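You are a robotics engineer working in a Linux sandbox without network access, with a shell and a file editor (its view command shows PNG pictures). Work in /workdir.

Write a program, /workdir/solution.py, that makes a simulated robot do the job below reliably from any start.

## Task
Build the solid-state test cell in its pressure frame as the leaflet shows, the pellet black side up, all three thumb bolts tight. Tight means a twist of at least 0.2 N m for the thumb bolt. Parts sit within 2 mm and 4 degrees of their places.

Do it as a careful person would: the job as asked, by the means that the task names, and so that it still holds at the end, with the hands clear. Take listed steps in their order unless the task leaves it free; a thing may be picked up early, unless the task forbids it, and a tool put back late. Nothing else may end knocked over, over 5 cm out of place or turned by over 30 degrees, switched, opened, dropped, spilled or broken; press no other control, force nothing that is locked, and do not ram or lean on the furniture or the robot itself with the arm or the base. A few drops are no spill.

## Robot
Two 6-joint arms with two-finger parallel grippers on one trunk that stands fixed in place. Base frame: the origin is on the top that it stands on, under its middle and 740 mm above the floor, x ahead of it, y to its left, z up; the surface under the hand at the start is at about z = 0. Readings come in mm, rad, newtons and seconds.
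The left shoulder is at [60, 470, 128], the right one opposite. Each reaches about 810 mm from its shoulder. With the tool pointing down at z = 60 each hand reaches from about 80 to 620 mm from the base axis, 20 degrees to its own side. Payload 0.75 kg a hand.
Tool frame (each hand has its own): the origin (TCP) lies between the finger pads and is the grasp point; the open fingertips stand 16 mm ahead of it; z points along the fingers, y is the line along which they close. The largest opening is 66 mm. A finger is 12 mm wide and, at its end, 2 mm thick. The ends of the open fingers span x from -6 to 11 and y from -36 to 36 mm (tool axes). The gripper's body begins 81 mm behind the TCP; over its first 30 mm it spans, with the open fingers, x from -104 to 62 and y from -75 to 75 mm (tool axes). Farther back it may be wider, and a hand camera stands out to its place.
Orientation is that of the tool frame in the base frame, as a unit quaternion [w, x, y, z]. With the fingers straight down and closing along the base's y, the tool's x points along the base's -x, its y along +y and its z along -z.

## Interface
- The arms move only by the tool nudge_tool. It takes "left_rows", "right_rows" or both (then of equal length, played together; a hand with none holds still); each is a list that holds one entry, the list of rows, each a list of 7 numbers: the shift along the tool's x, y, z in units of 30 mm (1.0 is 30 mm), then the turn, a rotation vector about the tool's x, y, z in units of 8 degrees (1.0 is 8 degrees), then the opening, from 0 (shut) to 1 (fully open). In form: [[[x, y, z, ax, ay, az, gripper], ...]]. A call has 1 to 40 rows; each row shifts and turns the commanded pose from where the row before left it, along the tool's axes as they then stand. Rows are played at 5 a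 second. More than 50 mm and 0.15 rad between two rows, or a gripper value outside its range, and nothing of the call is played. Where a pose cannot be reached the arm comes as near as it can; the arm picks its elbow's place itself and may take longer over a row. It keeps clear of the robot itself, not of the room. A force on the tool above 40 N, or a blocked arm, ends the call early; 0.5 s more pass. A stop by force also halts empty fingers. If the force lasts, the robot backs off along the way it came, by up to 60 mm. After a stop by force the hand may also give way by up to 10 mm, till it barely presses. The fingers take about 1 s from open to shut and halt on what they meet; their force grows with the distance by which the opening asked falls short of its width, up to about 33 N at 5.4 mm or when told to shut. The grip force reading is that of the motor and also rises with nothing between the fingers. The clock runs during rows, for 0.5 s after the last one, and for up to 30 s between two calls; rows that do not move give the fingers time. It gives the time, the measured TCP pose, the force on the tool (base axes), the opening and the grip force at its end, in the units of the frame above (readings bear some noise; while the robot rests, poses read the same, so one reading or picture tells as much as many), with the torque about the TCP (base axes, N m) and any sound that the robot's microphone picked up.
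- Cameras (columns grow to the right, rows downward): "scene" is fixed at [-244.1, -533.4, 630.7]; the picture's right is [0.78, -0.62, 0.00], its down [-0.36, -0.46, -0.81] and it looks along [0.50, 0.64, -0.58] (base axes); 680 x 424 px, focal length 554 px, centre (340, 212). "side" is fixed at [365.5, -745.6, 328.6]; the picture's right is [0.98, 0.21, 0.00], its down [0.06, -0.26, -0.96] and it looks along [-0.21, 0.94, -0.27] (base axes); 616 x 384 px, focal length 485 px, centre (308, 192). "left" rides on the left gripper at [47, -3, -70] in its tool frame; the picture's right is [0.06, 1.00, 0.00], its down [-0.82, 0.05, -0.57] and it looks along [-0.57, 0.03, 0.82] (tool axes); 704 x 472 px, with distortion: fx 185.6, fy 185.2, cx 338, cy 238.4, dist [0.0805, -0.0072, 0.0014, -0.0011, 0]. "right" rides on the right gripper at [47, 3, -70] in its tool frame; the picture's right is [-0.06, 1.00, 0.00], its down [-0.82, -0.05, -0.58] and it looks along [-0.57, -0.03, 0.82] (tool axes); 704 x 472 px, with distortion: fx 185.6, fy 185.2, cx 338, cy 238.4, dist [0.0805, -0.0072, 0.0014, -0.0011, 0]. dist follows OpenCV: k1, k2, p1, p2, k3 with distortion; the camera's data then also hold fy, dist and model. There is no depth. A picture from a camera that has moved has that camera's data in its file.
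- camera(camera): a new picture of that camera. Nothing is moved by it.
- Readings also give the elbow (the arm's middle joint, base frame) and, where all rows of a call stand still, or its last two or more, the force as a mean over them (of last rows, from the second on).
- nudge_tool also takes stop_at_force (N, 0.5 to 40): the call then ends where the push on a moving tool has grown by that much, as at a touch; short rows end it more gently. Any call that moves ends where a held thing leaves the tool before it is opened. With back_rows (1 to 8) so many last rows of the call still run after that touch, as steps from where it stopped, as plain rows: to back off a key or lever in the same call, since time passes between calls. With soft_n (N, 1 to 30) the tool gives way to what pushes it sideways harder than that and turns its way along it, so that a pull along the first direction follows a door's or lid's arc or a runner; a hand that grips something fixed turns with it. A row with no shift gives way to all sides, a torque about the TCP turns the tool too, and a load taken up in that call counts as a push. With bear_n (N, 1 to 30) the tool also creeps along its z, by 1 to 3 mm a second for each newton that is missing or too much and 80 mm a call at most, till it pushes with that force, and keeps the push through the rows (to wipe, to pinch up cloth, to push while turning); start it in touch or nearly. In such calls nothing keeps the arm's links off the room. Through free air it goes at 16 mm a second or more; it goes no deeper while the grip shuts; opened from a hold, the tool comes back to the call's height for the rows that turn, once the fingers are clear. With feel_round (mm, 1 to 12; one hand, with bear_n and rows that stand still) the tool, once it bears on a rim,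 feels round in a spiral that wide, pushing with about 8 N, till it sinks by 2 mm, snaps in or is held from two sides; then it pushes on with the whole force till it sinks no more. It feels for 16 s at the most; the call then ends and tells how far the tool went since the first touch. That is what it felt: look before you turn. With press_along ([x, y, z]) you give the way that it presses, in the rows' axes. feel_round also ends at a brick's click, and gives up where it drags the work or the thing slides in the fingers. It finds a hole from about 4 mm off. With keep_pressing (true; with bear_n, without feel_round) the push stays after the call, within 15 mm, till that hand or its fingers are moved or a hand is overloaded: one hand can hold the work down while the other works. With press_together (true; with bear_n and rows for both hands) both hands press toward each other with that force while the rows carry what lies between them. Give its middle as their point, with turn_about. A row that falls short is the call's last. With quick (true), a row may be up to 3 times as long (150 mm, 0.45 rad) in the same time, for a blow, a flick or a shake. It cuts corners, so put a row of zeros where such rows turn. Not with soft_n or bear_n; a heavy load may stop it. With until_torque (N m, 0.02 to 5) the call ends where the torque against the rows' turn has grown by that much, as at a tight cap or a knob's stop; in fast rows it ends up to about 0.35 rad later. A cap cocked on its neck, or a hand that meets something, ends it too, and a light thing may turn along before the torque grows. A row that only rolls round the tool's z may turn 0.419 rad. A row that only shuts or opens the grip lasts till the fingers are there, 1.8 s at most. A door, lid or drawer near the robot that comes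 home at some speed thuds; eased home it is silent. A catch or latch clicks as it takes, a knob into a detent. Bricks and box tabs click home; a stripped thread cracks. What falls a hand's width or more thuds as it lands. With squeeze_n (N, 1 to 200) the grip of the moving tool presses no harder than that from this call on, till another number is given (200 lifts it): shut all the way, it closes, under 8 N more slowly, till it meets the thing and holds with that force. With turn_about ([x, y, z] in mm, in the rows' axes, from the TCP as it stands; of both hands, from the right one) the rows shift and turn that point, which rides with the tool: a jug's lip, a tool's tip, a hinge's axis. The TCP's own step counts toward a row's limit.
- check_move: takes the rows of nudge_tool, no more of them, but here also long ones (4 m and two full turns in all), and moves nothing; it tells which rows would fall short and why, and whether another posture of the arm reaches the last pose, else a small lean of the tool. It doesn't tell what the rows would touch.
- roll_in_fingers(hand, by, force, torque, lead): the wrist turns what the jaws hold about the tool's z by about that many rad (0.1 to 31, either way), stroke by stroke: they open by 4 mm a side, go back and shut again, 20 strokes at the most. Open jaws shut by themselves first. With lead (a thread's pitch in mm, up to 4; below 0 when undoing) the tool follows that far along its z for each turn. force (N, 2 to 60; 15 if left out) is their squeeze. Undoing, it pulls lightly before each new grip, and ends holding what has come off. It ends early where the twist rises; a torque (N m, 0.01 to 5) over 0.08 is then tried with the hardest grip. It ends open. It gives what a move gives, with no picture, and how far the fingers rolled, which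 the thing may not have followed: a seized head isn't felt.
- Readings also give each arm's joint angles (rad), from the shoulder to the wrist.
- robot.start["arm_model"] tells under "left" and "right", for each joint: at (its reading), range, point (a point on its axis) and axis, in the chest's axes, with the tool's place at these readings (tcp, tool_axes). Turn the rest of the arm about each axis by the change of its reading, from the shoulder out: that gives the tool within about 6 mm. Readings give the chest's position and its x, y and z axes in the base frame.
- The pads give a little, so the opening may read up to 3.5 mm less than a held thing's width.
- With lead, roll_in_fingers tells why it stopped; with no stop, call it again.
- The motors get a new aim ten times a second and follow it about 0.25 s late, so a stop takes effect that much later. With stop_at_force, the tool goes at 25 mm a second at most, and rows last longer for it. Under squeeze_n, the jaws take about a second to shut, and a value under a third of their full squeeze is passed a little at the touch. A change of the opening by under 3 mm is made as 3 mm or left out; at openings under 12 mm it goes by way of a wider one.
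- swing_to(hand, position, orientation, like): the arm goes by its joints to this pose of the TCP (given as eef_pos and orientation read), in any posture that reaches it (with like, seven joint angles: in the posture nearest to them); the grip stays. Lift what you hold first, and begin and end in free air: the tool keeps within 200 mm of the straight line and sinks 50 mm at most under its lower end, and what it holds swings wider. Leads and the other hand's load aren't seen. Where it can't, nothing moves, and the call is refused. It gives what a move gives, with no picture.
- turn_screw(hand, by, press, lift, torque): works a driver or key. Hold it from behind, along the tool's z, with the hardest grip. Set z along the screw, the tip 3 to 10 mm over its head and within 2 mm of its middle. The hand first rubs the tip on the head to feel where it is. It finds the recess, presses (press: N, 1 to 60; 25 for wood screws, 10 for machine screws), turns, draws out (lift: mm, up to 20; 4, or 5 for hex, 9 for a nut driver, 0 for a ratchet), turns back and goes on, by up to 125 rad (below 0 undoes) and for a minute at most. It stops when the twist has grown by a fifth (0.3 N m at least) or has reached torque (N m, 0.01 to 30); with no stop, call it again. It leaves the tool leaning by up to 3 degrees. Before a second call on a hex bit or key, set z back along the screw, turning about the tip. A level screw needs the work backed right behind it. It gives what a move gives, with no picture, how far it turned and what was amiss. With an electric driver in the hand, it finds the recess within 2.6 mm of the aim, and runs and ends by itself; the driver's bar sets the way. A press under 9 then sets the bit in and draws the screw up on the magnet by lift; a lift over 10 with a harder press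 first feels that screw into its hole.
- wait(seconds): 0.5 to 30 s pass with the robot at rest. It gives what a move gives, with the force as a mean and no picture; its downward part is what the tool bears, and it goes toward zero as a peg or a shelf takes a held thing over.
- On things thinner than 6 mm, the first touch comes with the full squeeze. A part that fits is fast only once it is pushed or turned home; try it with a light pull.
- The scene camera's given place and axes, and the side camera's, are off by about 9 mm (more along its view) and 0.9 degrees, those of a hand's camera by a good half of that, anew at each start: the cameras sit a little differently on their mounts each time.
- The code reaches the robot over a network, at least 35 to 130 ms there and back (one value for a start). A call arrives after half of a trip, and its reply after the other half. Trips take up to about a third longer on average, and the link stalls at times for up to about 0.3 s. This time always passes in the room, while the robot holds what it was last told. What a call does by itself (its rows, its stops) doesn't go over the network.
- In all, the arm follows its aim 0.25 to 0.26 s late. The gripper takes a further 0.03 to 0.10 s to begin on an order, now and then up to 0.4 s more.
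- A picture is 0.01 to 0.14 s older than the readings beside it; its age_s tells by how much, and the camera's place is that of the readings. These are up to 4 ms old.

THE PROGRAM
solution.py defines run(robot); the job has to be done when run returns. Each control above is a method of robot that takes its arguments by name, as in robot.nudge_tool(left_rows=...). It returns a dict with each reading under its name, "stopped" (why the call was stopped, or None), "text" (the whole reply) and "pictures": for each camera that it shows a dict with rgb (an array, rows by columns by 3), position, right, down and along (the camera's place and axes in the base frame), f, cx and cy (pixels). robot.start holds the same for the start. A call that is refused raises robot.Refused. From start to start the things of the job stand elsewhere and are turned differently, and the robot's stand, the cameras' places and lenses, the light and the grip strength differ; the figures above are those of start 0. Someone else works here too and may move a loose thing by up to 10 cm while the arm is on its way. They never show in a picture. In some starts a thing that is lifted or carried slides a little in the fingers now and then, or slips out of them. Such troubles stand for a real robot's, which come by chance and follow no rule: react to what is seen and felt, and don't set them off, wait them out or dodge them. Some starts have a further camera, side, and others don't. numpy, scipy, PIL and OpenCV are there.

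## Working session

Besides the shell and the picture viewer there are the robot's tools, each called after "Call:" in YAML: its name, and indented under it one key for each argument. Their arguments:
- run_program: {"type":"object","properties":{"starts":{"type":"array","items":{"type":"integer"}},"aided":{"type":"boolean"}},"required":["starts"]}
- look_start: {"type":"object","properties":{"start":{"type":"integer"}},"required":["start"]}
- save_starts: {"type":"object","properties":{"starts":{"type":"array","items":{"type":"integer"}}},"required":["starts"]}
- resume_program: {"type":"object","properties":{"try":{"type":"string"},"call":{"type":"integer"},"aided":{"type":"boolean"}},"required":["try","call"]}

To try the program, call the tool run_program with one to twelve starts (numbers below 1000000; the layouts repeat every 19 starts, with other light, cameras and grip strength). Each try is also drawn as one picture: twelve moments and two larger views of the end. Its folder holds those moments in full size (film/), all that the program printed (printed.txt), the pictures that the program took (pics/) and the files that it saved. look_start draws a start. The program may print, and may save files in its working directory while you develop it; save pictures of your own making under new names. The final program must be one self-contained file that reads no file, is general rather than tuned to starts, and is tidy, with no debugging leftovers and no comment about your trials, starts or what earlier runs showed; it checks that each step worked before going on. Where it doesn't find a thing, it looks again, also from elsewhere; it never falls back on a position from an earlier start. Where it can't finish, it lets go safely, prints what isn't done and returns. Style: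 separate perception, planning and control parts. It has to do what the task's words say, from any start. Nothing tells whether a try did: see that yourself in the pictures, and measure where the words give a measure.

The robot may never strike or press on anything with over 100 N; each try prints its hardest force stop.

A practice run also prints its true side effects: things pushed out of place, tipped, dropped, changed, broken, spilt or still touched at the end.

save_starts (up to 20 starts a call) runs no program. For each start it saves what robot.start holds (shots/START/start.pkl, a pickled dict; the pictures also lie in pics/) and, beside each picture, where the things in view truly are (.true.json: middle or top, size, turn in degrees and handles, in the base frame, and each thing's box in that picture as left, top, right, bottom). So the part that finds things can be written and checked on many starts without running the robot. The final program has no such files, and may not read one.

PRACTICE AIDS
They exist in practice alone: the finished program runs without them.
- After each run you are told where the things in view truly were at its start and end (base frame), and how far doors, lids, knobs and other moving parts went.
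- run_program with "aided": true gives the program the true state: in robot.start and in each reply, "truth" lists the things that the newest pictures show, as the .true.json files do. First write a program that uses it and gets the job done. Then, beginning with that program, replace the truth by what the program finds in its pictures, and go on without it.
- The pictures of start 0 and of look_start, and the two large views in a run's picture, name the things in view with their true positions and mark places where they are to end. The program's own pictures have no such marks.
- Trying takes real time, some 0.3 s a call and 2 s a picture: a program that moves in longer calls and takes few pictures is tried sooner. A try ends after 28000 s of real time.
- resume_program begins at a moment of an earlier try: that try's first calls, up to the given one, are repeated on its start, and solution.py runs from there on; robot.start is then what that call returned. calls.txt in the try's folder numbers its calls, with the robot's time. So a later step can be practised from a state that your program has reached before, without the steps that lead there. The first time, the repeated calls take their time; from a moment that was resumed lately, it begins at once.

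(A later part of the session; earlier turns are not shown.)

```bash
cd /workdir && cat src/90_job.py
```

```text
# =====================================================================
# Control: handling the parts
# =====================================================================

SEEKING = [(0, 0), (0, 0), (1, 0), (-1, 0), (0, 1), (0, -1), (0, 0), (1.2, 1.2), (-1.2, -1.2), (1.2, -1.2), (-1.2, 1.2)]


class Fitter:
    """Takes parts and puts them down, watching each move with the hand's camera."""

    def __init__(self, scout):
        self.scout, self.arms, self.world = scout, scout.arms, scout.world

    def sight(self, arm, thing, place, reach, height_doubt):
        """Measures a part that is expected at a place. The height found holds the arm's own error there."""
        picture = arm.look()
        fit = see_loose(picture, thing, place, self.world, reach, height_doubt)
        if fit.points < 10 and reach < 5:
            return Fit(place)
        if fit.support < 0.4 or (reach > 5 and fit.support < 0.7 and LOOKS[thing.kind.shape].likeness([picture], fit.pose) < 0.15):
            raise Missing(thing)
        thing.pose = Pose(at_height(fit.pose.p, thing.pose.p[2]), fit.pose.R)
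        return fit

    def take(self, grip):
        arm, thing, kind = grip.arm, grip.thing, grip.kind
        place = planned = thing.pose

        def tool(height=0.0):
            return gripping(kind, place, grip.yaw + (place.yaw - planned.yaw) * place.fallen, grip.lean).shifted(UP * height)

        doubt = 0.3 if kind.thin else 0.7 + 1.5 * yaw_and_lean(tool())[1] ** 2
        gap = tool().apply(FINGER_HULL[:2])[:, 2].min() - floor_under(tool().apply(PINCH), self.world.solids([thing]))
        by_feel = kind.thin or gap < 3.0
        thing.grips_tried.append((arm, grip.yaw, grip.lean))
        self.scout.visit(arm, [])
        arm.travel(tool(lift_off(kind)))
        place = self.sight(arm, thing, place, 15.0 if thing.holder is None else 8.0, doubt).pose
        arm.set_fingers(spread(kind))
        arm.follow([straight(arm.tool, tool(lift_off(kind))), straight(tool(lift_off(kind)), tool(5.0 if by_feel else 2.0))], 50.0)
        if by_feel:
            place, doubt = thing.pose, 0.3
            place = place.shifted(UP * (arm.feel_floor(tool(-gap)) + max(0.0, 0.4 - gap)))
            arm.glide(tool(0.5))
        arm.settle(tool(0.5), 1.0, tries=4)
        place = self.sight(arm, thing, place, 3.0, doubt).pose
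        arm.settle(tool(), 0.7, tries=10 if by_feel else 7, height_tolerance=0.5 if by_feel else 1.3)
        arm.shut_fingers(200.0 if place.fallen else kind.squeeze, kind.shut)
        fit = self.sight(arm, thing, place, 3.0, min(doubt, 0.7))
        arm.hold = Hold(thing, kind, arm.tool.inverse() @ fit.pose, fit.support, arm.tool)
        if not arm.gripped:
            arm.hold = None
            raise Missing(thing)
        arm.rise(lift_off(kind))
        if kind.shape is RING:
            self.watch_hold(arm)

    def watch_hold(self, arm):
        """A picture, in which the held part is measured anew. A ring is too soft to be felt in the fingers."""
        picture = arm.look()
        fit = see_held(picture, arm.hold, self.world)
        arm.slipped |= arm.hold.kind.shape is RING and not shows_ring(picture, fit.pose)
        if not arm.gripped:
            raise Trouble("the %s has left the fingers" % arm.hold.kind.name)
        if fit.support > 0.45:
            arm.hold.pose = picture.tool.inverse() @ fit.pose
        return picture

    def watch_from_above(self, arm, over):
        """Measures the part that is held over a place. A bolt is moved aside for that: its tip doesn't show over a hole."""
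        hold, pictures = arm.hold, []
        if hold.kind is not Kinds.bolt:
            return self.watch_hold(arm)
        arm.rise(over.p[2] - (arm.tool @ hold.pose).p[2])
        tool = carrying(arm.tool, hold, over)
        for aside in (tool.shifted(side * tool.R[:, 1]) for side in (13.0, -13.0)):
            if yaw_and_lean(tool)[1] > -10 * DEG and arm.planner.reaches(aside):
                arm.glide(aside)
                pictures.append(self.watch_hold(arm))
        if pictures:
            hold.pose = see_bolt_tip(pictures, hold.pose)
        arm.glide(carrying(arm.tool, hold, over))
        return pictures[-1] if pictures else self.watch_hold(arm)

    def watch_frame(self, picture, hold=None):
        """The base as this picture has it."""
        base = see_base(picture, self.world, hold)
        if base is not None:
            self.world.move_base(base)
        return base or self.world.base

    def watch_mates(self, picture, base, kind, hold=None):
        """Measures the fitted parts that centre a kind of part anew. False if they don't show."""
        mates = self.world.fitted(*kind.mates)
        if not mates:
            return True
        expected = Pose(mates[0].fitted.p * [0.6, 0.6, 1.0], mates[0].fitted.R)
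        fit = see_fitted(picture, mates, base @ expected, self.world, hold, 0.7)
        if fit.support < 0.5 or fit.points < 25:
            return False
        for mate in mates:
            mate.fitted = settled(base.inverse() @ fit.pose, mate.kind.seat)
        return True

    def centred(self, kind, spot):
        """A spot in the frame, moved along with the parts that centre this kind of part."""
        mates = self.world.fitted(*kind.mates)
        return mates[0].fitted.apply(spot) if mates else spot

    def aim_point(self, picture, hold, spot):
        """Where in this picture the held part has to enter the frame."""
        base = self.watch_frame(picture, hold)
        self.watch_mates(picture, base, hold.kind, hold)
        return base @ Pose(at_height(self.centred(hold.kind, spot), hold.kind.entry))

    def insert(self, transfer, spot):
        arm, thing, kind = transfer.grip.arm, transfer.grip.thing, transfer.grip.kind
        over = self.world.base @ Pose(at_height(spot, kind.entry + HOVER))
        thing.bound_for = spot
        arm.travel(transfer.tool(over))
        entry = self.seek(arm, over, kind.entry - kind.release, lambda picture: self.aim_point(picture, arm.hold, spot))
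        self.let_go(arm)
        if not self.check_seat(thing, [arm.look()], self.world.base.local(entry.p)):
            raise Missing(thing)

    def seek(self, arm, over, depth, find_entry):
        """Lowers the held part into its place, trying a little to each side where it stands on a rim."""
        hold, kind = arm.hold, arm.hold.kind
        picture = self.watch_from_above(arm, over)
        entry = find_entry(picture)
        for count, offset in enumerate(SEEKING):
            if kind is Kinds.bolt and count % 3 == 1:
                entry = find_entry(self.watch_from_above(arm, over))
            aside = rot_z(arm.tool.yaw) @ np.r_[offset, 0.0] * kind.play
            self.feed(arm, carrying(arm.tool, hold, entry.shifted(aside)), depth)
            picture = self.watch_hold(arm)
            entry, part = find_entry(picture), picture.tool @ hold.pose
            is_in = depth + part.p[2] - entry.p[2] < min(3.0, 0.55 * depth)
            if kind is Kinds.upper_ring:        # the fingertips may meet the rim before it has sunk
                is_in = apart(part.p, entry.p) < (1.2 if is_in else 0.6)
            if is_in and (kind is not Kinds.pellet or self.drop_in(arm)):
                return entry
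        raise Trouble("the %s won't go in" % kind.name)

    def feed(self, arm, tool, depth):
        """From just above a pose down by depth, or until the held part meets something."""
        point = arm.hold.pose.p
        arm.rise(-arm.miss(tool, point)[2] + 2.0)
        arm.glide(tool.shifted(UP * 3.0), 30.0)
        arm.settle(tool.shifted(UP * 2.5), 0.5 * arm.hold.kind.play, point)
        if depth > 14.0:
            mouth = 8.0 if depth < 40.0 else 18.0
            if arm.lower(tool.shifted(-UP * mouth), point) > 2.0:
                return
            if depth > 40.0:
                arm.glide(tool.shifted(-UP * (depth - 10.0)), 30.0)
            if arm.lower(tool.shifted(-UP * (depth - 4.0)), point, 2.5) > 2.0:
                return
        arm.lower(tool.shifted(-UP * (depth + 2.5 * (arm.hold.kind is not Kinds.pellet))), point)

    def drop_in(self, arm):
        """Lets the pellet fall down the bore, and feels for it. The fingertips have no more room there."""
        arm.relax()
        arm.set_fingers(arm.opening + 3.4)
        arm.shut_fingers(arm.hold.kind.squeeze)
        return not arm.gripped

    def let_go(self, arm):
        thing, kind = arm.hold.thing, arm.hold.kind
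        thing.pose, thing.holder, thing.grips_tried = settled(arm.tool @ arm.hold.pose), None, []
        if arm.gripped:
            arm.relax()
            arm.set_fingers(kind.width + 10.0)
        arm.hold = None
        arm.rise(lift_off(kind))
        arm.set_fingers(OPEN)

    def check_seat(self, thing, pictures, place):
        """True if the part sits at its place in the frame; looks from elsewhere too, if these pictures leave a doubt."""
        before, thing.fitted = thing.pose, Pose(at_height(place, thing.kind.seat))
        self.world.move_base(self.world.base)
        if not any(self.seated(picture, thing) for picture in pictures):
            seen = [self.seated(picture, thing) for picture in self.scout.look_round(thing.pose.p, 170.0, 3)]
            if sum(seen) <= len(seen) / 2:
                thing.pose, thing.fitted = before, None
        return thing.fitted is not None

    def seated(self, picture, thing):
        base = self.watch_frame(picture)
        mates_show = self.watch_mates(picture, base, thing.kind)
        if thing.kind is Kinds.pellet:
            return mates_show and shows_pellet(picture, base.apply(at_height(self.centred(thing.kind, CENTRE), Kinds.brass_piston.seat)))
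        fit = see_fitted(picture, [thing], base @ thing.fitted, self.world, None, 2.0)
        found = base.inverse() @ fit.pose
        if (fit.support < 0.45 or apart(found.p, self.centred(thing.kind, thing.bound_for)) > 2.2 or found.tilt > 4 * DEG
                or (thing.kind.shape is RING and not shows_ring(picture, fit.pose))):
            return False
        thing.fitted = settled(found, thing.kind.seat)
        return True

    def set_down(self, arm, place, tool, depth=0.0):
        """Puts the held part down outside the frame, with about this pose of the tool; it sinks by depth into a holder."""
        hold, entry = arm.hold, place.shifted(UP * depth)
        arm.travel(tool.shifted(UP * (depth + HOVER)))
        if depth:
            self.seek(arm, entry.shifted(UP * HOVER), depth, lambda picture: entry)
        else:
            self.watch_hold(arm)
            arm.feel_floor(carrying(arm.tool, hold, entry), hold.pose.p)
        self.let_go(arm)
        hold.thing.pose = Pose(at_height(hold.thing.pose.p, place.p[2]), place.R if place.fallen else hold.thing.pose.R)

    def put_back(self, arm):
        hold, thing, holder, tried = arm.hold, arm.hold.thing, arm.hold.thing.holder, arm.hold.thing.grips_tried
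        over_frame = BASE.distance(self.world.base.local((arm.tool @ hold.pose).p)[None, :2])[0] < 0
        arm.rise(max(thing.kind.entry + HOVER - (arm.tool @ hold.pose).p[2], 5.0) if over_frame else 15.0)
        self.set_down(arm, thing.pose, hold.taken_at, RACK.height - thing.pose.p[2] if holder is RACK else 0.0)
        thing.holder, thing.bound_for, thing.grips_tried = holder, None, tried

    def rake(self, raking):
        """Draws a part nearer in short pulls, so that it doesn't drift aside, and puts the sleeve back."""
        arm, part, away = raking.grip.arm, raking.part, heading(raking.yaw)
        (above, low), goal = raking.tools()[:2], raking.start - raking.pull * away

        def behind(shift):
            return carrying(arm.tool, arm.hold, raking.sleeve(part.pose.p + shift))

        self.take(raking.grip)
        arm.travel(above)
        self.watch_hold(arm)
        for farther in (0.0, 4.0, 8.0):
            arm.glide(behind(farther * away).shifted(above.p - low.p))
            if arm.lower(behind(farther * away), arm.hold.pose.p, 2.5) < 2.0:
                break
            arm.rise(10.0)
        for _ in range(int(raking.pull / 25.0) + 2):
            fit = see_loose(self.watch_hold(arm), part, part.pose, self.world, 9.0, 1.5)
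            part.pose = settled(fit.pose, 0.0) if fit.support > 0.5 else part.pose
            pull = min((part.pose.p - goal) @ away, 25.0)
            if pull < 4.0:
                break
            arm.glide(behind(CENTRE))
            arm.glide(behind(-(pull + raking.SLACK) * away), 20.0)
            part.pose, part.grips_tried = part.pose.shifted(-pull * away), []
            arm.glide(behind(CENTRE))
        arm.rise(above.p[2] - low.p[2])
        self.put_back(arm)


class Turner:
    """Runs a bolt down stroke by stroke, then tightens it."""

    SNUG, TIGHT, PLENTY = 0.12, 0.31, 0.38      # N m; the reading holds some friction beside the bolt's 0.2

    def __init__(self, fitter, strokes):
        self.fitter, self.world = fitter, fitter.world
        self.strokes, self.arm, self.bolt = strokes, strokes.arm, strokes.bolt

    def tighten(self):
        arm, strokes = self.arm, self.strokes
        self.fitter.scout.visit(arm, [])
        arm.travel(strokes.tool(strokes.first).shifted(UP * 25))
        self.watch()
        arm.set_fingers(38.0)
        arm.glide(strokes.tool(strokes.first).shifted(UP * 1.5))
        for count in range(int(60.0 / (strokes.first - strokes.last))):
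            self.take_hold(10.0, watch=count % 4 == 0)
            snug = arm.turn(strokes.arc(strokes.first, strokes.last), self.SNUG)
            self.go_back()
            if snug and self.torque_up():
                break
        else:
            raise Trouble("a thumb bolt turns but doesn't get tight")
        arm.set_fingers(44.0)
        arm.rise(25.0)
        arm.set_fingers(OPEN)
        if self.watch() > BOLT_TIGHT + 2.5:
            raise Trouble("a thumb bolt is tight before it is down")

    def watch(self):
        """Measures the bolt's head anew; returns the height of its tip."""
        picture = self.arm.look()
        base = self.fitter.watch_frame(picture)
        fit = fit_pose(picture, BOLT, self.bolt.pose, [1.0, 1.0, 2.5, 0.002, 0.002, 0.001], 4.0,
                       self.world.blockers(self.bolt.pose.p, [self.bolt]))
        if fit.support > 0.5:
            self.bolt.pose = fit.pose
            self.bolt.fitted = Pose(at_height(self.bolt.fitted.p, base.local(fit.pose.p)[2]))
        return self.bolt.fitted.p[2]

    def take_hold(self, squeeze, watch):
        arm, strokes = self.arm, self.strokes
        if watch:
            self.watch()
        arm.settle(strokes.tool(strokes.first), 0.8, HUB, 4)
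        arm.shut_fingers(squeeze)
        if not -4.0 < arm.opening - Kinds.bolt.width < 1.5:
            raise Trouble("the fingers have missed a thumb bolt's head")

    def go_back(self):
        arm, strokes = self.arm, self.strokes
        arm.set_fingers(36.0)
        if strokes.lean:
            yaw = strokes.first + wrap(arm.tool.yaw - strokes.first)
            arm.follow([strokes.arc(yaw, strokes.first)], 170.0)
        else:
            arm.step(strokes.tool(strokes.first), HUB, learn=False)

    def torque_up(self):
        """Turns on in short steps with a hard grip. True once the twist is high enough."""
        arm, strokes, yaw, twist = self.arm, self.strokes, self.strokes.first, 0.0
        self.take_hold(200.0, watch=True)
        while twist < self.PLENTY and yaw > strokes.first - 0.5:
            yaw -= 0.03
            arm.step(strokes.tool(yaw), HUB, 4.0, learn=False)
            twist = max(twist, arm.reading("moment")[2])
        arm.relax()
        if twist < self.TIGHT:
            self.go_back()
        return twist >= self.TIGHT


# =====================================================================
# The job
# =====================================================================

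class Job:
    TRIES = 9

    def __init__(self, robot):
        self.world, link = World(), Link(robot)
        self.arms = [Arm(link, side, self.world) for side in ("left", "right")]
        self.scout = Scout(self.arms, self.world)
        self.fitter = Fitter(self.scout)
        self.to_fit, self.to_tighten = list(LEAFLET_STEPS), len(BOLT_PLACES)

    def build(self):
        self.scout.survey()
        self.put_far_places_first()
        while self.to_fit:
            self.persist(self.fit, *self.to_fit[0])
            print("fitted:", self.to_fit.pop(0)[0].name)
        for bolt in self.world.fitted(BOLT):
            self.persist(self.tighten, bolt)
            self.to_tighten -= 1
            print("tight: thumb bolt")
        make_room(self.arms)

    def put_far_places_first(self):
        """The places farthest from the rack get the first choice of sleeves and bolts."""
        rack, kinds = self.world.base.local(self.world.fixtures[RACK].p), [kind for kind, _ in self.to_fit]
        self.to_fit.sort(key=lambda step: (kinds.index(step[0]), -apart(step[1], rack)))

    def persist(self, step, *arguments):
        """Repeats a step, setting things right in between, until it tells that it is done."""
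        trouble = None
        for _ in range(self.TRIES):
            try:
                if trouble is not None:
                    trouble, last = None, trouble
                    self.recover(last)
                if step(*arguments):
                    return
            except Trouble as new:
                trouble = new
                print("trouble:", trouble)
        raise trouble or Trouble("a step doesn't come to an end")

    def fit(self, kind, spot):
        """Fits a part, or first brings it to where it is easier to take. True once it is fitted."""
        world, place = self.world, self.world.base @ Pose(at_height(spot, kind.seat))
        if any(thing.kind is kind and apart(thing.fitted.p, spot) < 10 for thing in world.fitted(kind.shape)):
            return True
        things = [thing for thing in world.unfitted(kind) if thing.pose.fallen] or world.unfitted(kind)
        if not things:
            raise Trouble("no %s was found" % kind.name)
        if any(map(self.rake_in, world.unfitted(Kinds.plate) if kind is Kinds.sleeve else things)):
            return False
        plans = [plan_transfer(self.arms, world, thing, place, fitting_leans(kind)) for thing in things]
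        transfer = min(filter(None, plans), key=lambda plan: plan.cost, default=None)
        if transfer is None:
            fetch = plan_fetch(self.arms, world, things[0], place)
            if fetch is not None:
                self.fitter.take(fetch.grip)
                self.fitter.set_down(fetch.grip.arm, fetch.place, fetch.tool(fetch.place))
                return False
            transfer = plan_transfer(self.arms, world, things[0], place, leans_within(-36, 50))
        if transfer is None:
            raise Trouble("no arm can bring the %s to its place" % kind.name)
        self.fitter.take(transfer.grip)
        self.fitter.insert(transfer, spot)
        return True

    def rake_in(self, part):
        """Draws a loose part nearer if no hand gets hold of it where it stands. True if that was done."""
        most = 70 if len(part.grips_tried) < 3 else 58
        if part.kind not in LOOSE or part.pose.fallen or can_take(self.arms, self.world, part, leans_within(-20, most)):
            return False
        raking = plan_raking(self.arms, self.world, part)
        if raking is not None:
            self.fitter.rake(raking)
        return raking is not None

    def tighten(self, bolt):
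        strokes = plan_strokes(self.arms, self.world, bolt)
        if strokes is None:
            raise Trouble("no arm has room to turn a thumb bolt")
        Turner(self.fitter, strokes).tighten()
        return True

    def recover(self, trouble):
        for thing, point in self.free_hands():
            at_place = thing.bound_for is not None and apart(self.world.base.local(point), thing.bound_for) < 25.0
            if not (at_place and self.fitter.check_seat(thing, [], thing.bound_for)):
                thing.bound_for = None
                self.scout.find(thing, point)
        if isinstance(trouble, Missing) and trouble.what is BASE:
            self.scout.find_base()
        elif isinstance(trouble, Missing):
            trouble.what.bound_for = None
            self.scout.find(trouble.what, trouble.what.pose.p)

    def free_hands(self):
        """Puts back what the hands hold and lifts them clear. Returns the parts that have slipped out, and where."""
        lost = []
        for arm in self.arms:
            arm.relax()
            if arm.gripped:
                self.fitter.put_back(arm)
            elif arm.hold is not None:
                lost.append((arm.hold.thing, arm.tool.apply(PINCH)))
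                arm.hold = None
            if arm.tool.p[2] < 190.0:
                arm.set_fingers(min(arm.opening + 10.0, OPEN))
                arm.rise(35.0)
        return lost

    def give_up(self, trouble):
        try:
            self.free_hands()
            make_room(self.arms)
        except Trouble as further:
            print("trouble:", further)
        undone = ["fit the " + kind.name for kind, _ in self.to_fit] + ["tighten a thumb bolt"] * self.to_tighten
        print("Stopped because %s. Not done: %s." % (trouble, ", ".join(undone) or "clear the hands"))


def run(robot):
    job = Job(robot)
    try:
        job.build()
    except Trouble as trouble:
        job.give_up(trouble)
```

```bash
cd /workdir && cat src/75_transfers.py src/70_planning.py
```

```text
@dataclass
class Grip:
    """How an arm takes a thing: as this kind of part, with this yaw and lean."""

    arm: object
    thing: Thing
    kind: Kind
    yaw: float
    lean: float

    def reaches_on(self, goal):
        """The arm can carry the thing from above where it rests to this pose of the tool."""
        tool = gripping(self.kind, self.thing.pose, self.yaw, self.lean)
        hold = Hold(self.thing, self.kind, tool.inverse() @ self.thing.pose, 1.0, tool)
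        return self.arm.planner.route(tool.shifted(UP * lift_off(self.kind)), goal, self.kind.width, hold) is not None


@dataclass
class Transfer:
    """A part is taken with a grip and set down at a place with another yaw, at the same lean."""

    cost: float
    grip: Grip
    yaw: float
    place: Pose

    def tool(self, place):
        return gripping(self.grip.kind, place, self.yaw, self.grip.lean)


LEANS = np.array([0, 4, -4, 8, -8, 12, -12, 16, -16, 20, -20, 25, -28, 30, -32, 35, -36, 40, 45, 48, 50, 54, 58,
                  61, 63, 65, 66, 67, 68, 69, 70]) * DEG
ACROSS = np.outer([90, 75, 105, 60, 122, 126, 143, 147, 180], [1, -1]).ravel() * DEG      # for parts that have fallen over
HOVER = 18.0


def leans_within(least, most):
    return LEANS[(LEANS > (least - 0.5) * DEG) & (LEANS < (most + 0.5) * DEG)]


def fitting_leans(kind):
    """The leans with which the fingers can put a part into the frame, and the camera can watch that."""
    return leans_within(*{PELLET: (-12, 12), RING: (-16, 16), SLEEVE: (-20, 50), BOLT: (-8, 50)}.get(kind.shape, (-20, 25)))


def lift_off(kind):
    """How far the hand rises to get its fingers off a part, or the part out of its holder."""
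    return max(kind.shape.height - kind.tips + 14.0, 35.0)


def carrying(tool, hold, place):
    """The pose nearest to the tool's own with which the held part lies at a place."""
    part = tool @ hold.pose
    axes = turn_between(part.R[:, 2], place.R[:, 2]) @ tool.R
    if hold.kind is Kinds.plate and place.p[2] > BASE_TOP:
        axes = rot_z(wrap(place.yaw - part.yaw, 120 * DEG)) @ axes
    return Pose(place.p - axes @ hold.pose.p, axes)


def surroundings(world, thing, point):
    """The cloud of all but a thing and the stack of fitted parts at a point."""
    return world.cloud([thing] + [other for other in world.things if other.fitted and apart(other.pose.p, point) < 5])


def can_take(arms, world, thing, leans):
    kind, cloud = thing.kind, surroundings(world, thing, thing.pose.p)
    return any(arm.planner.grips(kind, thing.pose, lean, lift_off(kind), cloud) for lean in leans for arm in arms)


def plan_transfer(arms, world, thing, place, leans):
    """The best way to carry a part to a place in the frame or on the table, or None."""
    kind, best, in_frame = thing.kind, None, place.p[2] > 1.0 and not place.fallen
    at, over = (place.shifted(UP * (height - kind.seat) * in_frame) for height in (kind.release, kind.entry))
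    rise = max(over.p[2] - place.p[2] + HOVER, kind.shape.height - kind.tips + 10.0)
    around_part, around_place = surroundings(world, thing, thing.pose.p), surroundings(world, thing, place.p)
    for lean in leans:
        if best is not None and best.cost < 6.0 * abs(lean) and not thing.pose.fallen:
            break
        for arm in arms:
            takes = sorted((cost + thing.distrust(arm, yaw, lean), yaw) for cost, yaw in
                           arm.planner.grips(kind, thing.pose, lean, lift_off(kind), around_part))
            for take_cost, take_yaw in takes if kind is Kinds.plate else takes[:2]:
                grip, yaws = Grip(arm, thing, kind, take_yaw, lean), None
                if kind is Kinds.plate and in_frame:
                    yaws = take_yaw + place.yaw - thing.pose.yaw + np.array([0, 120, 240]) * DEG
                for put_cost, put_yaw in arm.planner.grips(kind, at, lean, rise, around_place, yaws)[:1]:
                    transfer = Transfer(take_cost + put_cost, grip, put_yaw, place)
                    if (best is None or transfer.cost < best.cost) and grip.reaches_on(transfer.tool(over.shifted(UP * HOVER))):
                        best = transfer
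    return best


@contextmanager
def supposing(thing, pose):
    before, thing.pose = thing.pose, pose
    try:
        yield
    finally:
        thing.pose = before


def free_spots(world, thing, radius, goal):
    """Spots on the bare table with this much room, by the length of the detour."""
    taken = np.vstack([world.cloud([thing]), world.clutter])[:, :2]
    spots = [spot for spot in map(np.array, product(range(130, 425, 25), range(-400, 401, 25), [0.0]))
             if np.linalg.norm(taken - spot[:2], axis=1).min() > radius + 35 and apart(spot, thing.pose.p) > 30]
    return sorted(spots, key=lambda spot: apart(spot, thing.pose.p) + 0.3 * apart(spot, goal))


def leads_on(arms, world, thing, stopover, place):
    """From a stopover the part can go on to its place, or at least be stood up."""
    kind = thing.kind
    with supposing(thing, stopover):
        if stopover.fallen and kind is not Kinds.bolt:
            return plan_transfer(arms, world, thing, settled(stopover, 0.0), leans_within(-36, 58)) is not None
        return plan_transfer(arms, world, thing, place, fitting_leans(kind) if stopover.fallen else leans_within(-12, 12)) is not None


def plan_fetch(arms, world, thing, place):
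    """A way to put a part down on the table so that it is easier to take: standing, or else lying another way; or None."""
    shape, pose, choices = thing.kind.shape, thing.pose, []
    if shape is not BOLT:
        choices.append(([Pose(CENTRE, rot_z(pose.yaw))], shape.radius, leans_within(-36, 58) if pose.fallen else leans_within(-20, 70)))
    if pose.fallen:
        rests = [rest for rest in shape.rests if rest.tilt < min(pose.tilt + 0.1, 120 * DEG)][-1:]
        choices.append(([Pose(CENTRE, rot_z(yaw * DEG)) @ rest for rest in rests for yaw in range(0, 360, 45)],
                        max(shape.radius, shape.height / 2), ACROSS))
    for rests, radius, leans in choices:
        spots = free_spots(world, thing, radius, place.p) if can_take(arms, world, thing, leans) else []
        for stopover in (rest.shifted(spot) for spot in spots for rest in rests):
            fetch = leads_on(arms, world, thing, stopover, place) and plan_transfer(arms, world, thing, stopover, leans)
            if fetch:
                return fetch
    return None


@dataclass
class Raking:
    """A sleeve is held aslant and set behind a part that no hand can take, to draw it nearer."""

    grip: Grip
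    part: Thing
    start: np.ndarray
    slant: float
    yaw: float
    pull: float

    LEAN = 80 * DEG
    HOLDS = ((40, 30), (60, 35), (72, 40), (78, 45), (82, 52), (84, 60))       # the fingertips' place on the sleeve; its slant
    SLACK = 5.0         # between the sleeve and the part, before the pull

    @property
    def catch(self):
        """The round shape that the sleeve pulls at, and the height of the sleeve's lowest point."""
        shape = self.part.kind.shape
        return (shape.knob, PLATE_TOP + 5.5) if shape is PLATE else (shape, 5.5)

    def sleeve(self, point):
        """The sleeve's pose behind the part, when that stands at a point. It steepens as it pulls, which lifts the hand."""
        (shape, level), slant = self.catch, self.slant - 0.2 * DEG * max(0.0, (self.start - point) @ heading(self.yaw))
        behind = max(outer + (top - level) * np.tan(slant) for _, outer, _, top in shape.tubes) + self.SLACK
        axes = rot_z(self.yaw) @ rot_y(-slant)
        return Pose(at_height(point, level) + behind * heading(self.yaw) + SLEEVE.radius * axes[:, 0], axes)

    def tools(self):
        """The tool above the part, and then along the pull."""
        points = [self.start - pulled * heading(self.yaw) for pulled in np.linspace(0.0, self.pull + self.SLACK, 5)]
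        tools = [gripping(self.grip.kind, self.sleeve(point), self.yaw, self.grip.lean) for point in points]
        return [tools[0].shifted(UP * (self.catch[0].height - self.catch[1] + 12.0))] + tools


def draws_clear(arms, world, part, way):
    """Nothing stands in the way of a part that slides along, and it can be taken where it ends."""
    cloud = world.cloud([part])
    low = cloud[cloud[:, 2] < part.kind.shape.height + 5.0]
    if any(part.kind.shape.distance(part.pose.shifted(way * share).local(low)[:, :2]).min() < 8.0 for share in (0.5, 1.0)):
        return False
    with supposing(part, part.pose.shifted(0.8 * way)):
        return can_take(arms, world, part, leans_within(40, 61))


def plan_raking(arms, world, part):
    """The way to draw a part into reach with the steepest sleeve and the shortest hold on it, or None."""
    sleeves = [sleeve for sleeve in world.unfitted(Kinds.sleeve) if not sleeve.pose.fallen]
    for (tips, slant), arm, sleeve in product(Raking.HOLDS, arms, sleeves):
        kind, lean = replace(Kinds.sleeve, tips=tips, squeeze=200.0), Raking.LEAN - slant * DEG
        cloud, takes = world.cloud([part, sleeve]), arm.planner.grips(kind, sleeve.pose, lean, lift_off(kind), world.cloud([sleeve]))
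        for (_, take_yaw), pull, yaw in product(takes[:1], (30.0, 45.0, 60.0, 75.0, 90.0), arm.planner.yaws(7.5)):
            raking = Raking(Grip(arm, sleeve, kind, take_yaw, lean), part, part.pose.p, slant * DEG, yaw, pull)
            if (all(arm.planner.reaches(tool, 0.012) and arm_clearance(arm.kinematics, tool, cloud) > 7 for tool in raking.tools())
                    and draws_clear(arms, world, part, -pull * heading(yaw)) and raking.grip.reaches_on(raking.tools()[0])):
                return raking
    return None


HUB = np.array([0.0, 0.0, 12.0])            # the point of the tool that lies on a turned bolt's axis
BOLT_TIGHT = 9.5                            # height of a tight bolt's tip


@dataclass
class Strokes:
    """An arm turns a bolt's head from the first yaw down to the last, again and again."""

    arm: object
    bolt: Thing
    lean: float
    first: float
    last: float

    def tool(self, yaw):
        axes = tool_axes(yaw, self.lean)
        height = BOLT_TIGHT + Kinds.bolt.tips + 4.0 * np.cos(self.lean) + 4.5 * np.sin(self.lean)
        return Pose(at_height(self.bolt.pose.p, height) - axes @ HUB, axes)

    def arc(self, start, end):
        return [self.tool(yaw) for yaw in np.linspace(start, end, int(abs(end - start) / 0.125) + 2)[1:]]


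def plan_strokes(arms, world, bolt):
    """The widest strokes, with the least lean, that an arm has room for; or None."""
    cloud, twists = world.cloud([bolt]), np.arange(-160, 161, 10) * DEG
    for lean in np.array([0, 8, 15, 20, 25, 30, 35]) * DEG:
        found = []
        for arm in arms:
            planner, probe = arm.planner, Strokes(arm, bolt, lean, 0.0, 0.0)
            yaws = planner.bearing(bolt.pose.p) + twists
            room = [planner.reaches(tool, 0.02) and planner.reaches(tool.shifted(UP * 25), 0.02)
                    and arm_clearance(arm.kinematics, tool, cloud) > 12 and finger_clearance(tool, 38.0, cloud) > 1.5
                    for tool in map(probe.tool, yaws)]
            for count in range(10, 20 if lean == 0 else 15):
                for i in range(len(yaws) - count + 1):
                    if all(room[i:i + count]):
                        middle = yaws[i:i + count].mean()
                        cost = 10 * planner.strain(probe.tool(middle)) + 0.3 * abs(middle - yaws.mean()) - count
                        found.append((cost, Strokes(arm, bolt, lean, yaws[i + count - 1], yaws[i])))
        if found:
            return min(found, key=lambda option: option[0])[1]
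    return None


# =====================================================================
# Planning: clearances, grips and routes
# =====================================================================

PINCH = np.array([2.8, 0.0, 12.0])          # the point of the tool that lies on a held part's axis
OPEN = 66.0


class Hull:
    def __init__(self, corners):
        self.corners = np.array(corners, float)
        self.planes = np.unique(ConvexHull(self.corners).equations.round(3), axis=0)

    def distance(self, points):
        return float((points @ self.planes[:, :3].T + self.planes[:, 3]).max(axis=1).min(initial=200.0))


def box(xs, ys, zs):
    return Hull([(x, y, z) for x in xs for y in ys for z in zs])


FINGER = Hull(np.vstack([FINGER_HULL, [[-27.0, 10.0, -48.0], [27.0, 10.0, -48.0]]]))
HAND = [box((-28, 28), (-75, 75), (-100, -72)), box((-32, 32), (-45, 45), (-230, -100)),
        box((-104, 0), (-25, 25), (-150, -81)),
        Hull([(x, y, z) for x, z in ((28, -76), (55, -64), (64, -78), (62, -86), (28, -100)) for y in (-16, 16)])]
HAND_CORNERS = np.vstack([hull.corners for hull in HAND])


def finger_clearance(tool, opening, cloud):
    local = tool.local(cloud)
    local[:, 1] = np.abs(local[:, 1]) - opening / 2
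    return FINGER.distance(local[(np.abs(local) < 110).all(axis=1)])


def arm_clearance(kinematics, tool, cloud):
    """Of the gripper's body and the forearm, from the cloud and from the table."""
    elbow, wrist, _, _ = kinematics.chain(kinematics.inverse(tool))
    share = np.clip((cloud - wrist) @ (elbow - wrist) / kinematics.fore ** 2, 0, 1)
    forearm = np.linalg.norm(cloud - wrist - share[:, None] * (elbow - wrist), axis=1).min() - 45.0
    local = tool.local(cloud)
    local = local[(np.abs(local - [-35, 0, -150]) < [130, 135, 140]).all(axis=1)]
    return min([forearm, tool.apply(HAND_CORNERS)[:, 2].min()] + [hull.distance(local) for hull in HAND])


class Hold:
    """A part in the fingers, with its pose in the tool's frame."""

    def __init__(self, thing, kind, pose, support, taken_at):
        self.thing, self.kind, self.pose = thing, kind, pose
        self.support, self.taken_at = support, taken_at

    def clearance(self, tool, cloud):
        part, shape = tool @ self.pose, self.kind.shape
        local = part.local(cloud)
        beside = np.hypot(local[:, 0], local[:, 1]) - shape.radius
        return min(lowest(shape, part), np.maximum(beside, np.maximum(-local[:, 2], local[:, 2] - shape.height)).min())


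def lowest(shape, pose):
    return (shape.surface @ pose.R[2]).min() + pose.p[2]


def yaw_and_lean(tool):
    return tool.yaw, np.arctan2(tool.R[:, 2] @ heading(tool.yaw), -tool.R[2, 2])


def pinching(point, yaw, lean):
    """The tool's pose with its pinch at a point."""
    axes = tool_axes(yaw, lean)
    return Pose(point - axes @ PINCH, axes)


def gripping(kind, place, yaw, lean):
    """The tool's pose when it holds a part at a place; yaw and lean count as if the part stood upright.

    A hand that leans far takes a standing part higher up, to keep its camera off the table, and with the very tips."""
    tips, short = kind.tips, 0.0
    if not place.fallen:
        tips = np.clip(56.0 * np.sin(lean) - 94.0 * np.cos(lean) + 6.0, tips, max(tips, kind.shape.height - 3.5))
        short = np.clip(0.8 * (lean / DEG - 60.0), 0.0, 3.0 + 0.12 * kind.width)
    pinch = UP * (tips + 4.0 * abs(np.cos(lean)) + 4.5 * abs(np.sin(lean))) - short * heading(yaw)
    return Pose(place.p, place.R @ rot_z(-place.yaw)) @ pinching(pinch, yaw, lean)


def spread(kind):
    """The opening with which the fingers go round a part."""
    return min(kind.width + 16.0, OPEN)


def straight(a, b, step=6.0):
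    """Poses along the straight way from a to b, without a itself."""
    change = a.change_to(b)
    count = int(max(np.linalg.norm(change[:3]), 200 * np.linalg.norm(change[3:])) / step) + 1
    return [a.varied(change * (i + 1) / count) for i in range(count)]


class Planner:
    """Plans for one arm. A stance is the wrist's bearing, reach and height, and the tool's twist and lean."""

    def __init__(self, calibration, world):
        self.calibration, self.kinematics, self.world = calibration, calibration.kinematics, world

    def reaches(self, tool, margin=0.0):
        return self.kinematics.allows(self.calibration.angles_for(tool), margin)

    def bearing(self, point):
        return np.arctan2(*(point - self.kinematics.shoulder)[1::-1])

    def stance(self, tool):
        wrist = tool.p - self.kinematics.hand * tool.R[:, 2]
        yaw, lean = yaw_and_lean(tool)
        bearing = self.bearing(wrist)
        return np.array([bearing, apart(wrist, self.kinematics.shoulder), wrist[2], wrap(yaw - bearing), lean])

    def tool_at(self, stance):
        bearing, reach, height, twist, lean = stance
        axes = tool_axes(bearing + twist, lean)
        wrist = at_height(self.kinematics.shoulder + reach * heading(bearing), height)
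        return Pose(wrist + self.kinematics.hand * axes[:, 2], axes)

    def clearance(self, tool, opening, cloud, hold=None):
        least = min(finger_clearance(tool, opening, cloud), arm_clearance(self.kinematics, tool, cloud), tool.p[2] - 16)
        return least if hold is None else min(least, hold.clearance(tool, cloud))

    def raised(self, tool, height):
        """The stance with the TCP at least at this height, drawn in as far as the arm's length demands."""
        stance = self.stance(tool.shifted(UP * max(0.0, height - tool.p[2])))
        rise = stance[2] - self.kinematics.shoulder[2]
        stance[1] = min(stance[1], np.sqrt(max(596.0 ** 2 - rise ** 2, 200.0 ** 2)))
        return stance

    def leg(self, a, b):
        count = int(np.abs((b - a) * [550, 1, 1, 130, 220]).max() / 12) + 1
        return [self.tool_at(a + (b - a) * (i + 1) / count) for i in range(count)]

    def route(self, start, goal, opening, hold=None):
        """Legs (lists of tool poses) from start to goal that keep clear of everything, or None."""
        cloud = self.world.cloud([] if hold is None else [hold.thing])
        ends = [(tool, min(self.clearance(tool, opening, cloud, hold), 18.0) - 1.0) for tool in (start, goal)]

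        def clear(tool):
            needed = min([18.0] + [own + 0.15 * max(0.0, apart(tool.p, end.p) - 15) for end, own in ends])
            return self.reaches(tool, -0.02) and self.clearance(tool, opening, cloud, hold) >= needed

        first, last = self.stance(start), self.stance(goal)
        for ways in chain(self.detours(start, goal), self.side_steps(first, last, clear)):
            stances = [first] + ways + [last]
            legs = [self.leg(a, b) for a, b in zip(stances, stances[1:]) if np.abs(a - b).max() > 1e-3]
            if all(clear(tool) for leg in legs for tool in leg):
                return legs
        return None

    def detours(self, start, goal):
        yield []
        low = max(start.p[2], goal.p[2])
        heights = [low] + [height for height in range(60, 340, 30) if height > low + 10]
        for height in heights:
            yield [self.raised(start, height), self.raised(goal, height)]
        for height in heights[len(heights) // 2:]:
            a, b = self.raised(start, height), self.raised(goal, height)
            for reach in (330.0, 230.0):
                yield [a, np.r_[a[0], reach, height + 200, a[3], 0.0], np.r_[b[0], reach, height + 200, b[3], 0.0], b]

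    def side_steps(self, first, last, clear):
        """Ways that leave one stance and enter the other from the side, for where the arm can't rise over things."""
        steps = [np.array([turn, -inward, rise, 0.0, 0.0])
                 for turn, inward, rise in product((0.0, 0.2, -0.2, 0.45, -0.45), (0.0, 70.0, 160.0), (0.0, 50.0, 110.0, 190.0))]
        outs, ins = ([end + step for step in steps if all(map(clear, self.leg(end, end + step)))] for end in (first, last))

        def length(ways):
            return np.linalg.norm(np.diff([first, *ways, last], axis=0) * [450, 1, 0.5, 0, 0], axis=1).sum()

        for ways in sorted(product(outs, ins), key=length)[:400]:
            if all(map(clear, self.leg(*ways)[::3])):
                yield list(ways)

    def yaws(self, step):
        """All round; they include the one that reaches farthest past the end of the shoulder's turn."""
        return np.sign(self.kinematics.shoulder[1]) * (np.pi / 2 - TURN_INWARD) + np.arange(0, 360, step) * DEG

    def grips(self, kind, place, lean, rise, cloud, yaws=None):
        """Ways (cost, yaw) to hold a part at a place and to come there from rise mm above, the best first."""
        found, floor = [], lowest(kind.shape, place)
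        near = cloud[np.linalg.norm(cloud[:, :2] - place.p[:2], axis=1) < 450]
        if yaws is None:
            yaws = place.yaw + np.array([0.0, np.pi]) if abs(place.R[2, 2]) < 0.9 else self.yaws(5 if lean > 42 * DEG else 15)
        for yaw in yaws:
            tool = gripping(kind, place, yaw, lean)
            above = tool.shifted(UP * rise)
            if tool.apply(HAND_CORNERS)[:, 2].min() < 5.0 or not (self.reaches(tool, 0.012) and self.reaches(above, 0.012)):
                continue
            fingers = finger_clearance(tool, spread(kind), near[np.abs(near[:, 2] - floor) > 0.6])
            rest = min(arm_clearance(self.kinematics, pose, near) for pose in (tool, above))
            if fingers > 2.0 and rest > 5.0:
                cost = (3.0 * abs(yaw_and_lean(tool)[1]) + 0.15 * abs(wrap(tool.yaw - self.bearing(place.p)))
                        + 0.1 * max(0.0, 10 - fingers) + 0.04 * max(0.0, 30 - rest)
                        + self.strain(above) + 1.5 * self.blind(tool, near))
                found.append((cost, yaw))
        return sorted(found)

    def blind(self, tool, cloud):
        """Something stands between the camera and the fingertips."""
        sight, local = self.calibration.mount.p - PINCH, tool.local(cloud) - PINCH
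        share = np.clip(local @ sight / (sight @ sight), 0.2, 1.0)
        return np.linalg.norm(local - share[:, None] * sight, axis=1).min() < 8.0

    def strain(self, tool):
        """Grows near the ends of the arm's reach and turn."""
        a = self.calibration.angles_for(tool)
        to_limit = min(a[0] - self.kinematics.low[0], self.kinematics.high[0] - a[0])
        return 5.0 * max(0.0, 0.75 - a[2]) + 8.0 * max(0.0, 0.04 - to_limit)

    def viewpoints(self, point, distance, count, opening, hold=None):
        """Tool poses, well apart, from which the camera has a point in its free view."""
        cloud, found = self.world.cloud([] if hold is None else [hold.thing]), []
        sight = self.calibration.mount.p + distance * np.array([-0.12, 0.0, 1.0])
        for lean in np.array([0, 20, 35, 50]) * DEG:
            for twist in np.array([0, 75, -75, 35, -35, 110, -110, 150, -150]) * DEG:
                axes = tool_axes(self.bearing(point) + twist, lean)
                tool = Pose(point - axes @ sight, axes)
                if (len(found) < count and all(abs(wrap(twist - other)) > 60 * DEG for other, _ in found)
                        and self.reaches(tool, 0.03) and self.clearance(tool, opening, cloud, hold) > 25):
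                    found.append((twist, tool))
        return [tool for _, tool in sorted(found, key=lambda view: view[0])]

    def base_views(self):
        """Tool poses round the base, in postures that differ enough to tell the joints' errors apart."""
        base, cloud, views = self.world.base.p, self.world.cloud(), []
        for twist, lean, height in ((70, 0, 130), (120, 15, 90), (40, -20, 110), (-20, 30, 70), (-40, 0, 100),
                                    (-70, 0, 60), (-120, 15, 150)):
            yaw, lean = self.bearing(base) + twist * DEG, lean * DEG
            stance = self.stance(pinching(base + UP * height + heading(yaw) * (20 - height * np.tan(lean)), yaw, lean))
            stance[0] = np.clip(stance[0], self.kinematics.low[0] + 0.06, self.kinematics.high[0] - 0.06)
            low = self.tool_at(stance)
            tools = (self.tool_at(self.raised(low, low.p[2] + up) * [1, 0.98, 1, 1, 1]) for up in range(0, 150, 20))
            views += list(islice((t for t in tools if self.reaches(t, 0.03) and self.clearance(t, OPEN, cloud) > 30), 1))
        return views

    def overview(self, round_):
        """Tool poses high over this arm's half of the table; each round has other ones."""
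        side, shift = np.sign(self.kinematics.shoulder[1]), np.array([-30.0, 30.0, 10.0, 25.0, 0.0]) * [0, 1, -0.7][round_]
        views = np.array([(280, 130, 235, -10, 35), (300, 170, 220, 0, 0), (190, 160, 220, -10, 0),
                          (110, 190, 220, -135, 20), (140, 270, 220, -170, 0), (110, 330, 220, -185, 28),
                          (210, 420, 220, 10, 0), (340, 420, 220, 0, 12), (340, 290, 240, 0, 30)]) + shift
        tools = [Pose([x, side * y, z], tool_axes(side * yaw * DEG, lean * DEG)) for x, y, z, yaw, lean in views]
        return [tool for tool in tools if self.reaches(tool, 0.02)]

    @property
    def parking(self):
        return self.tool_at(np.array([0.2 * np.sign(self.kinematics.shoulder[1]), 230.0, 470.0, 0.0, 0.0]))
```

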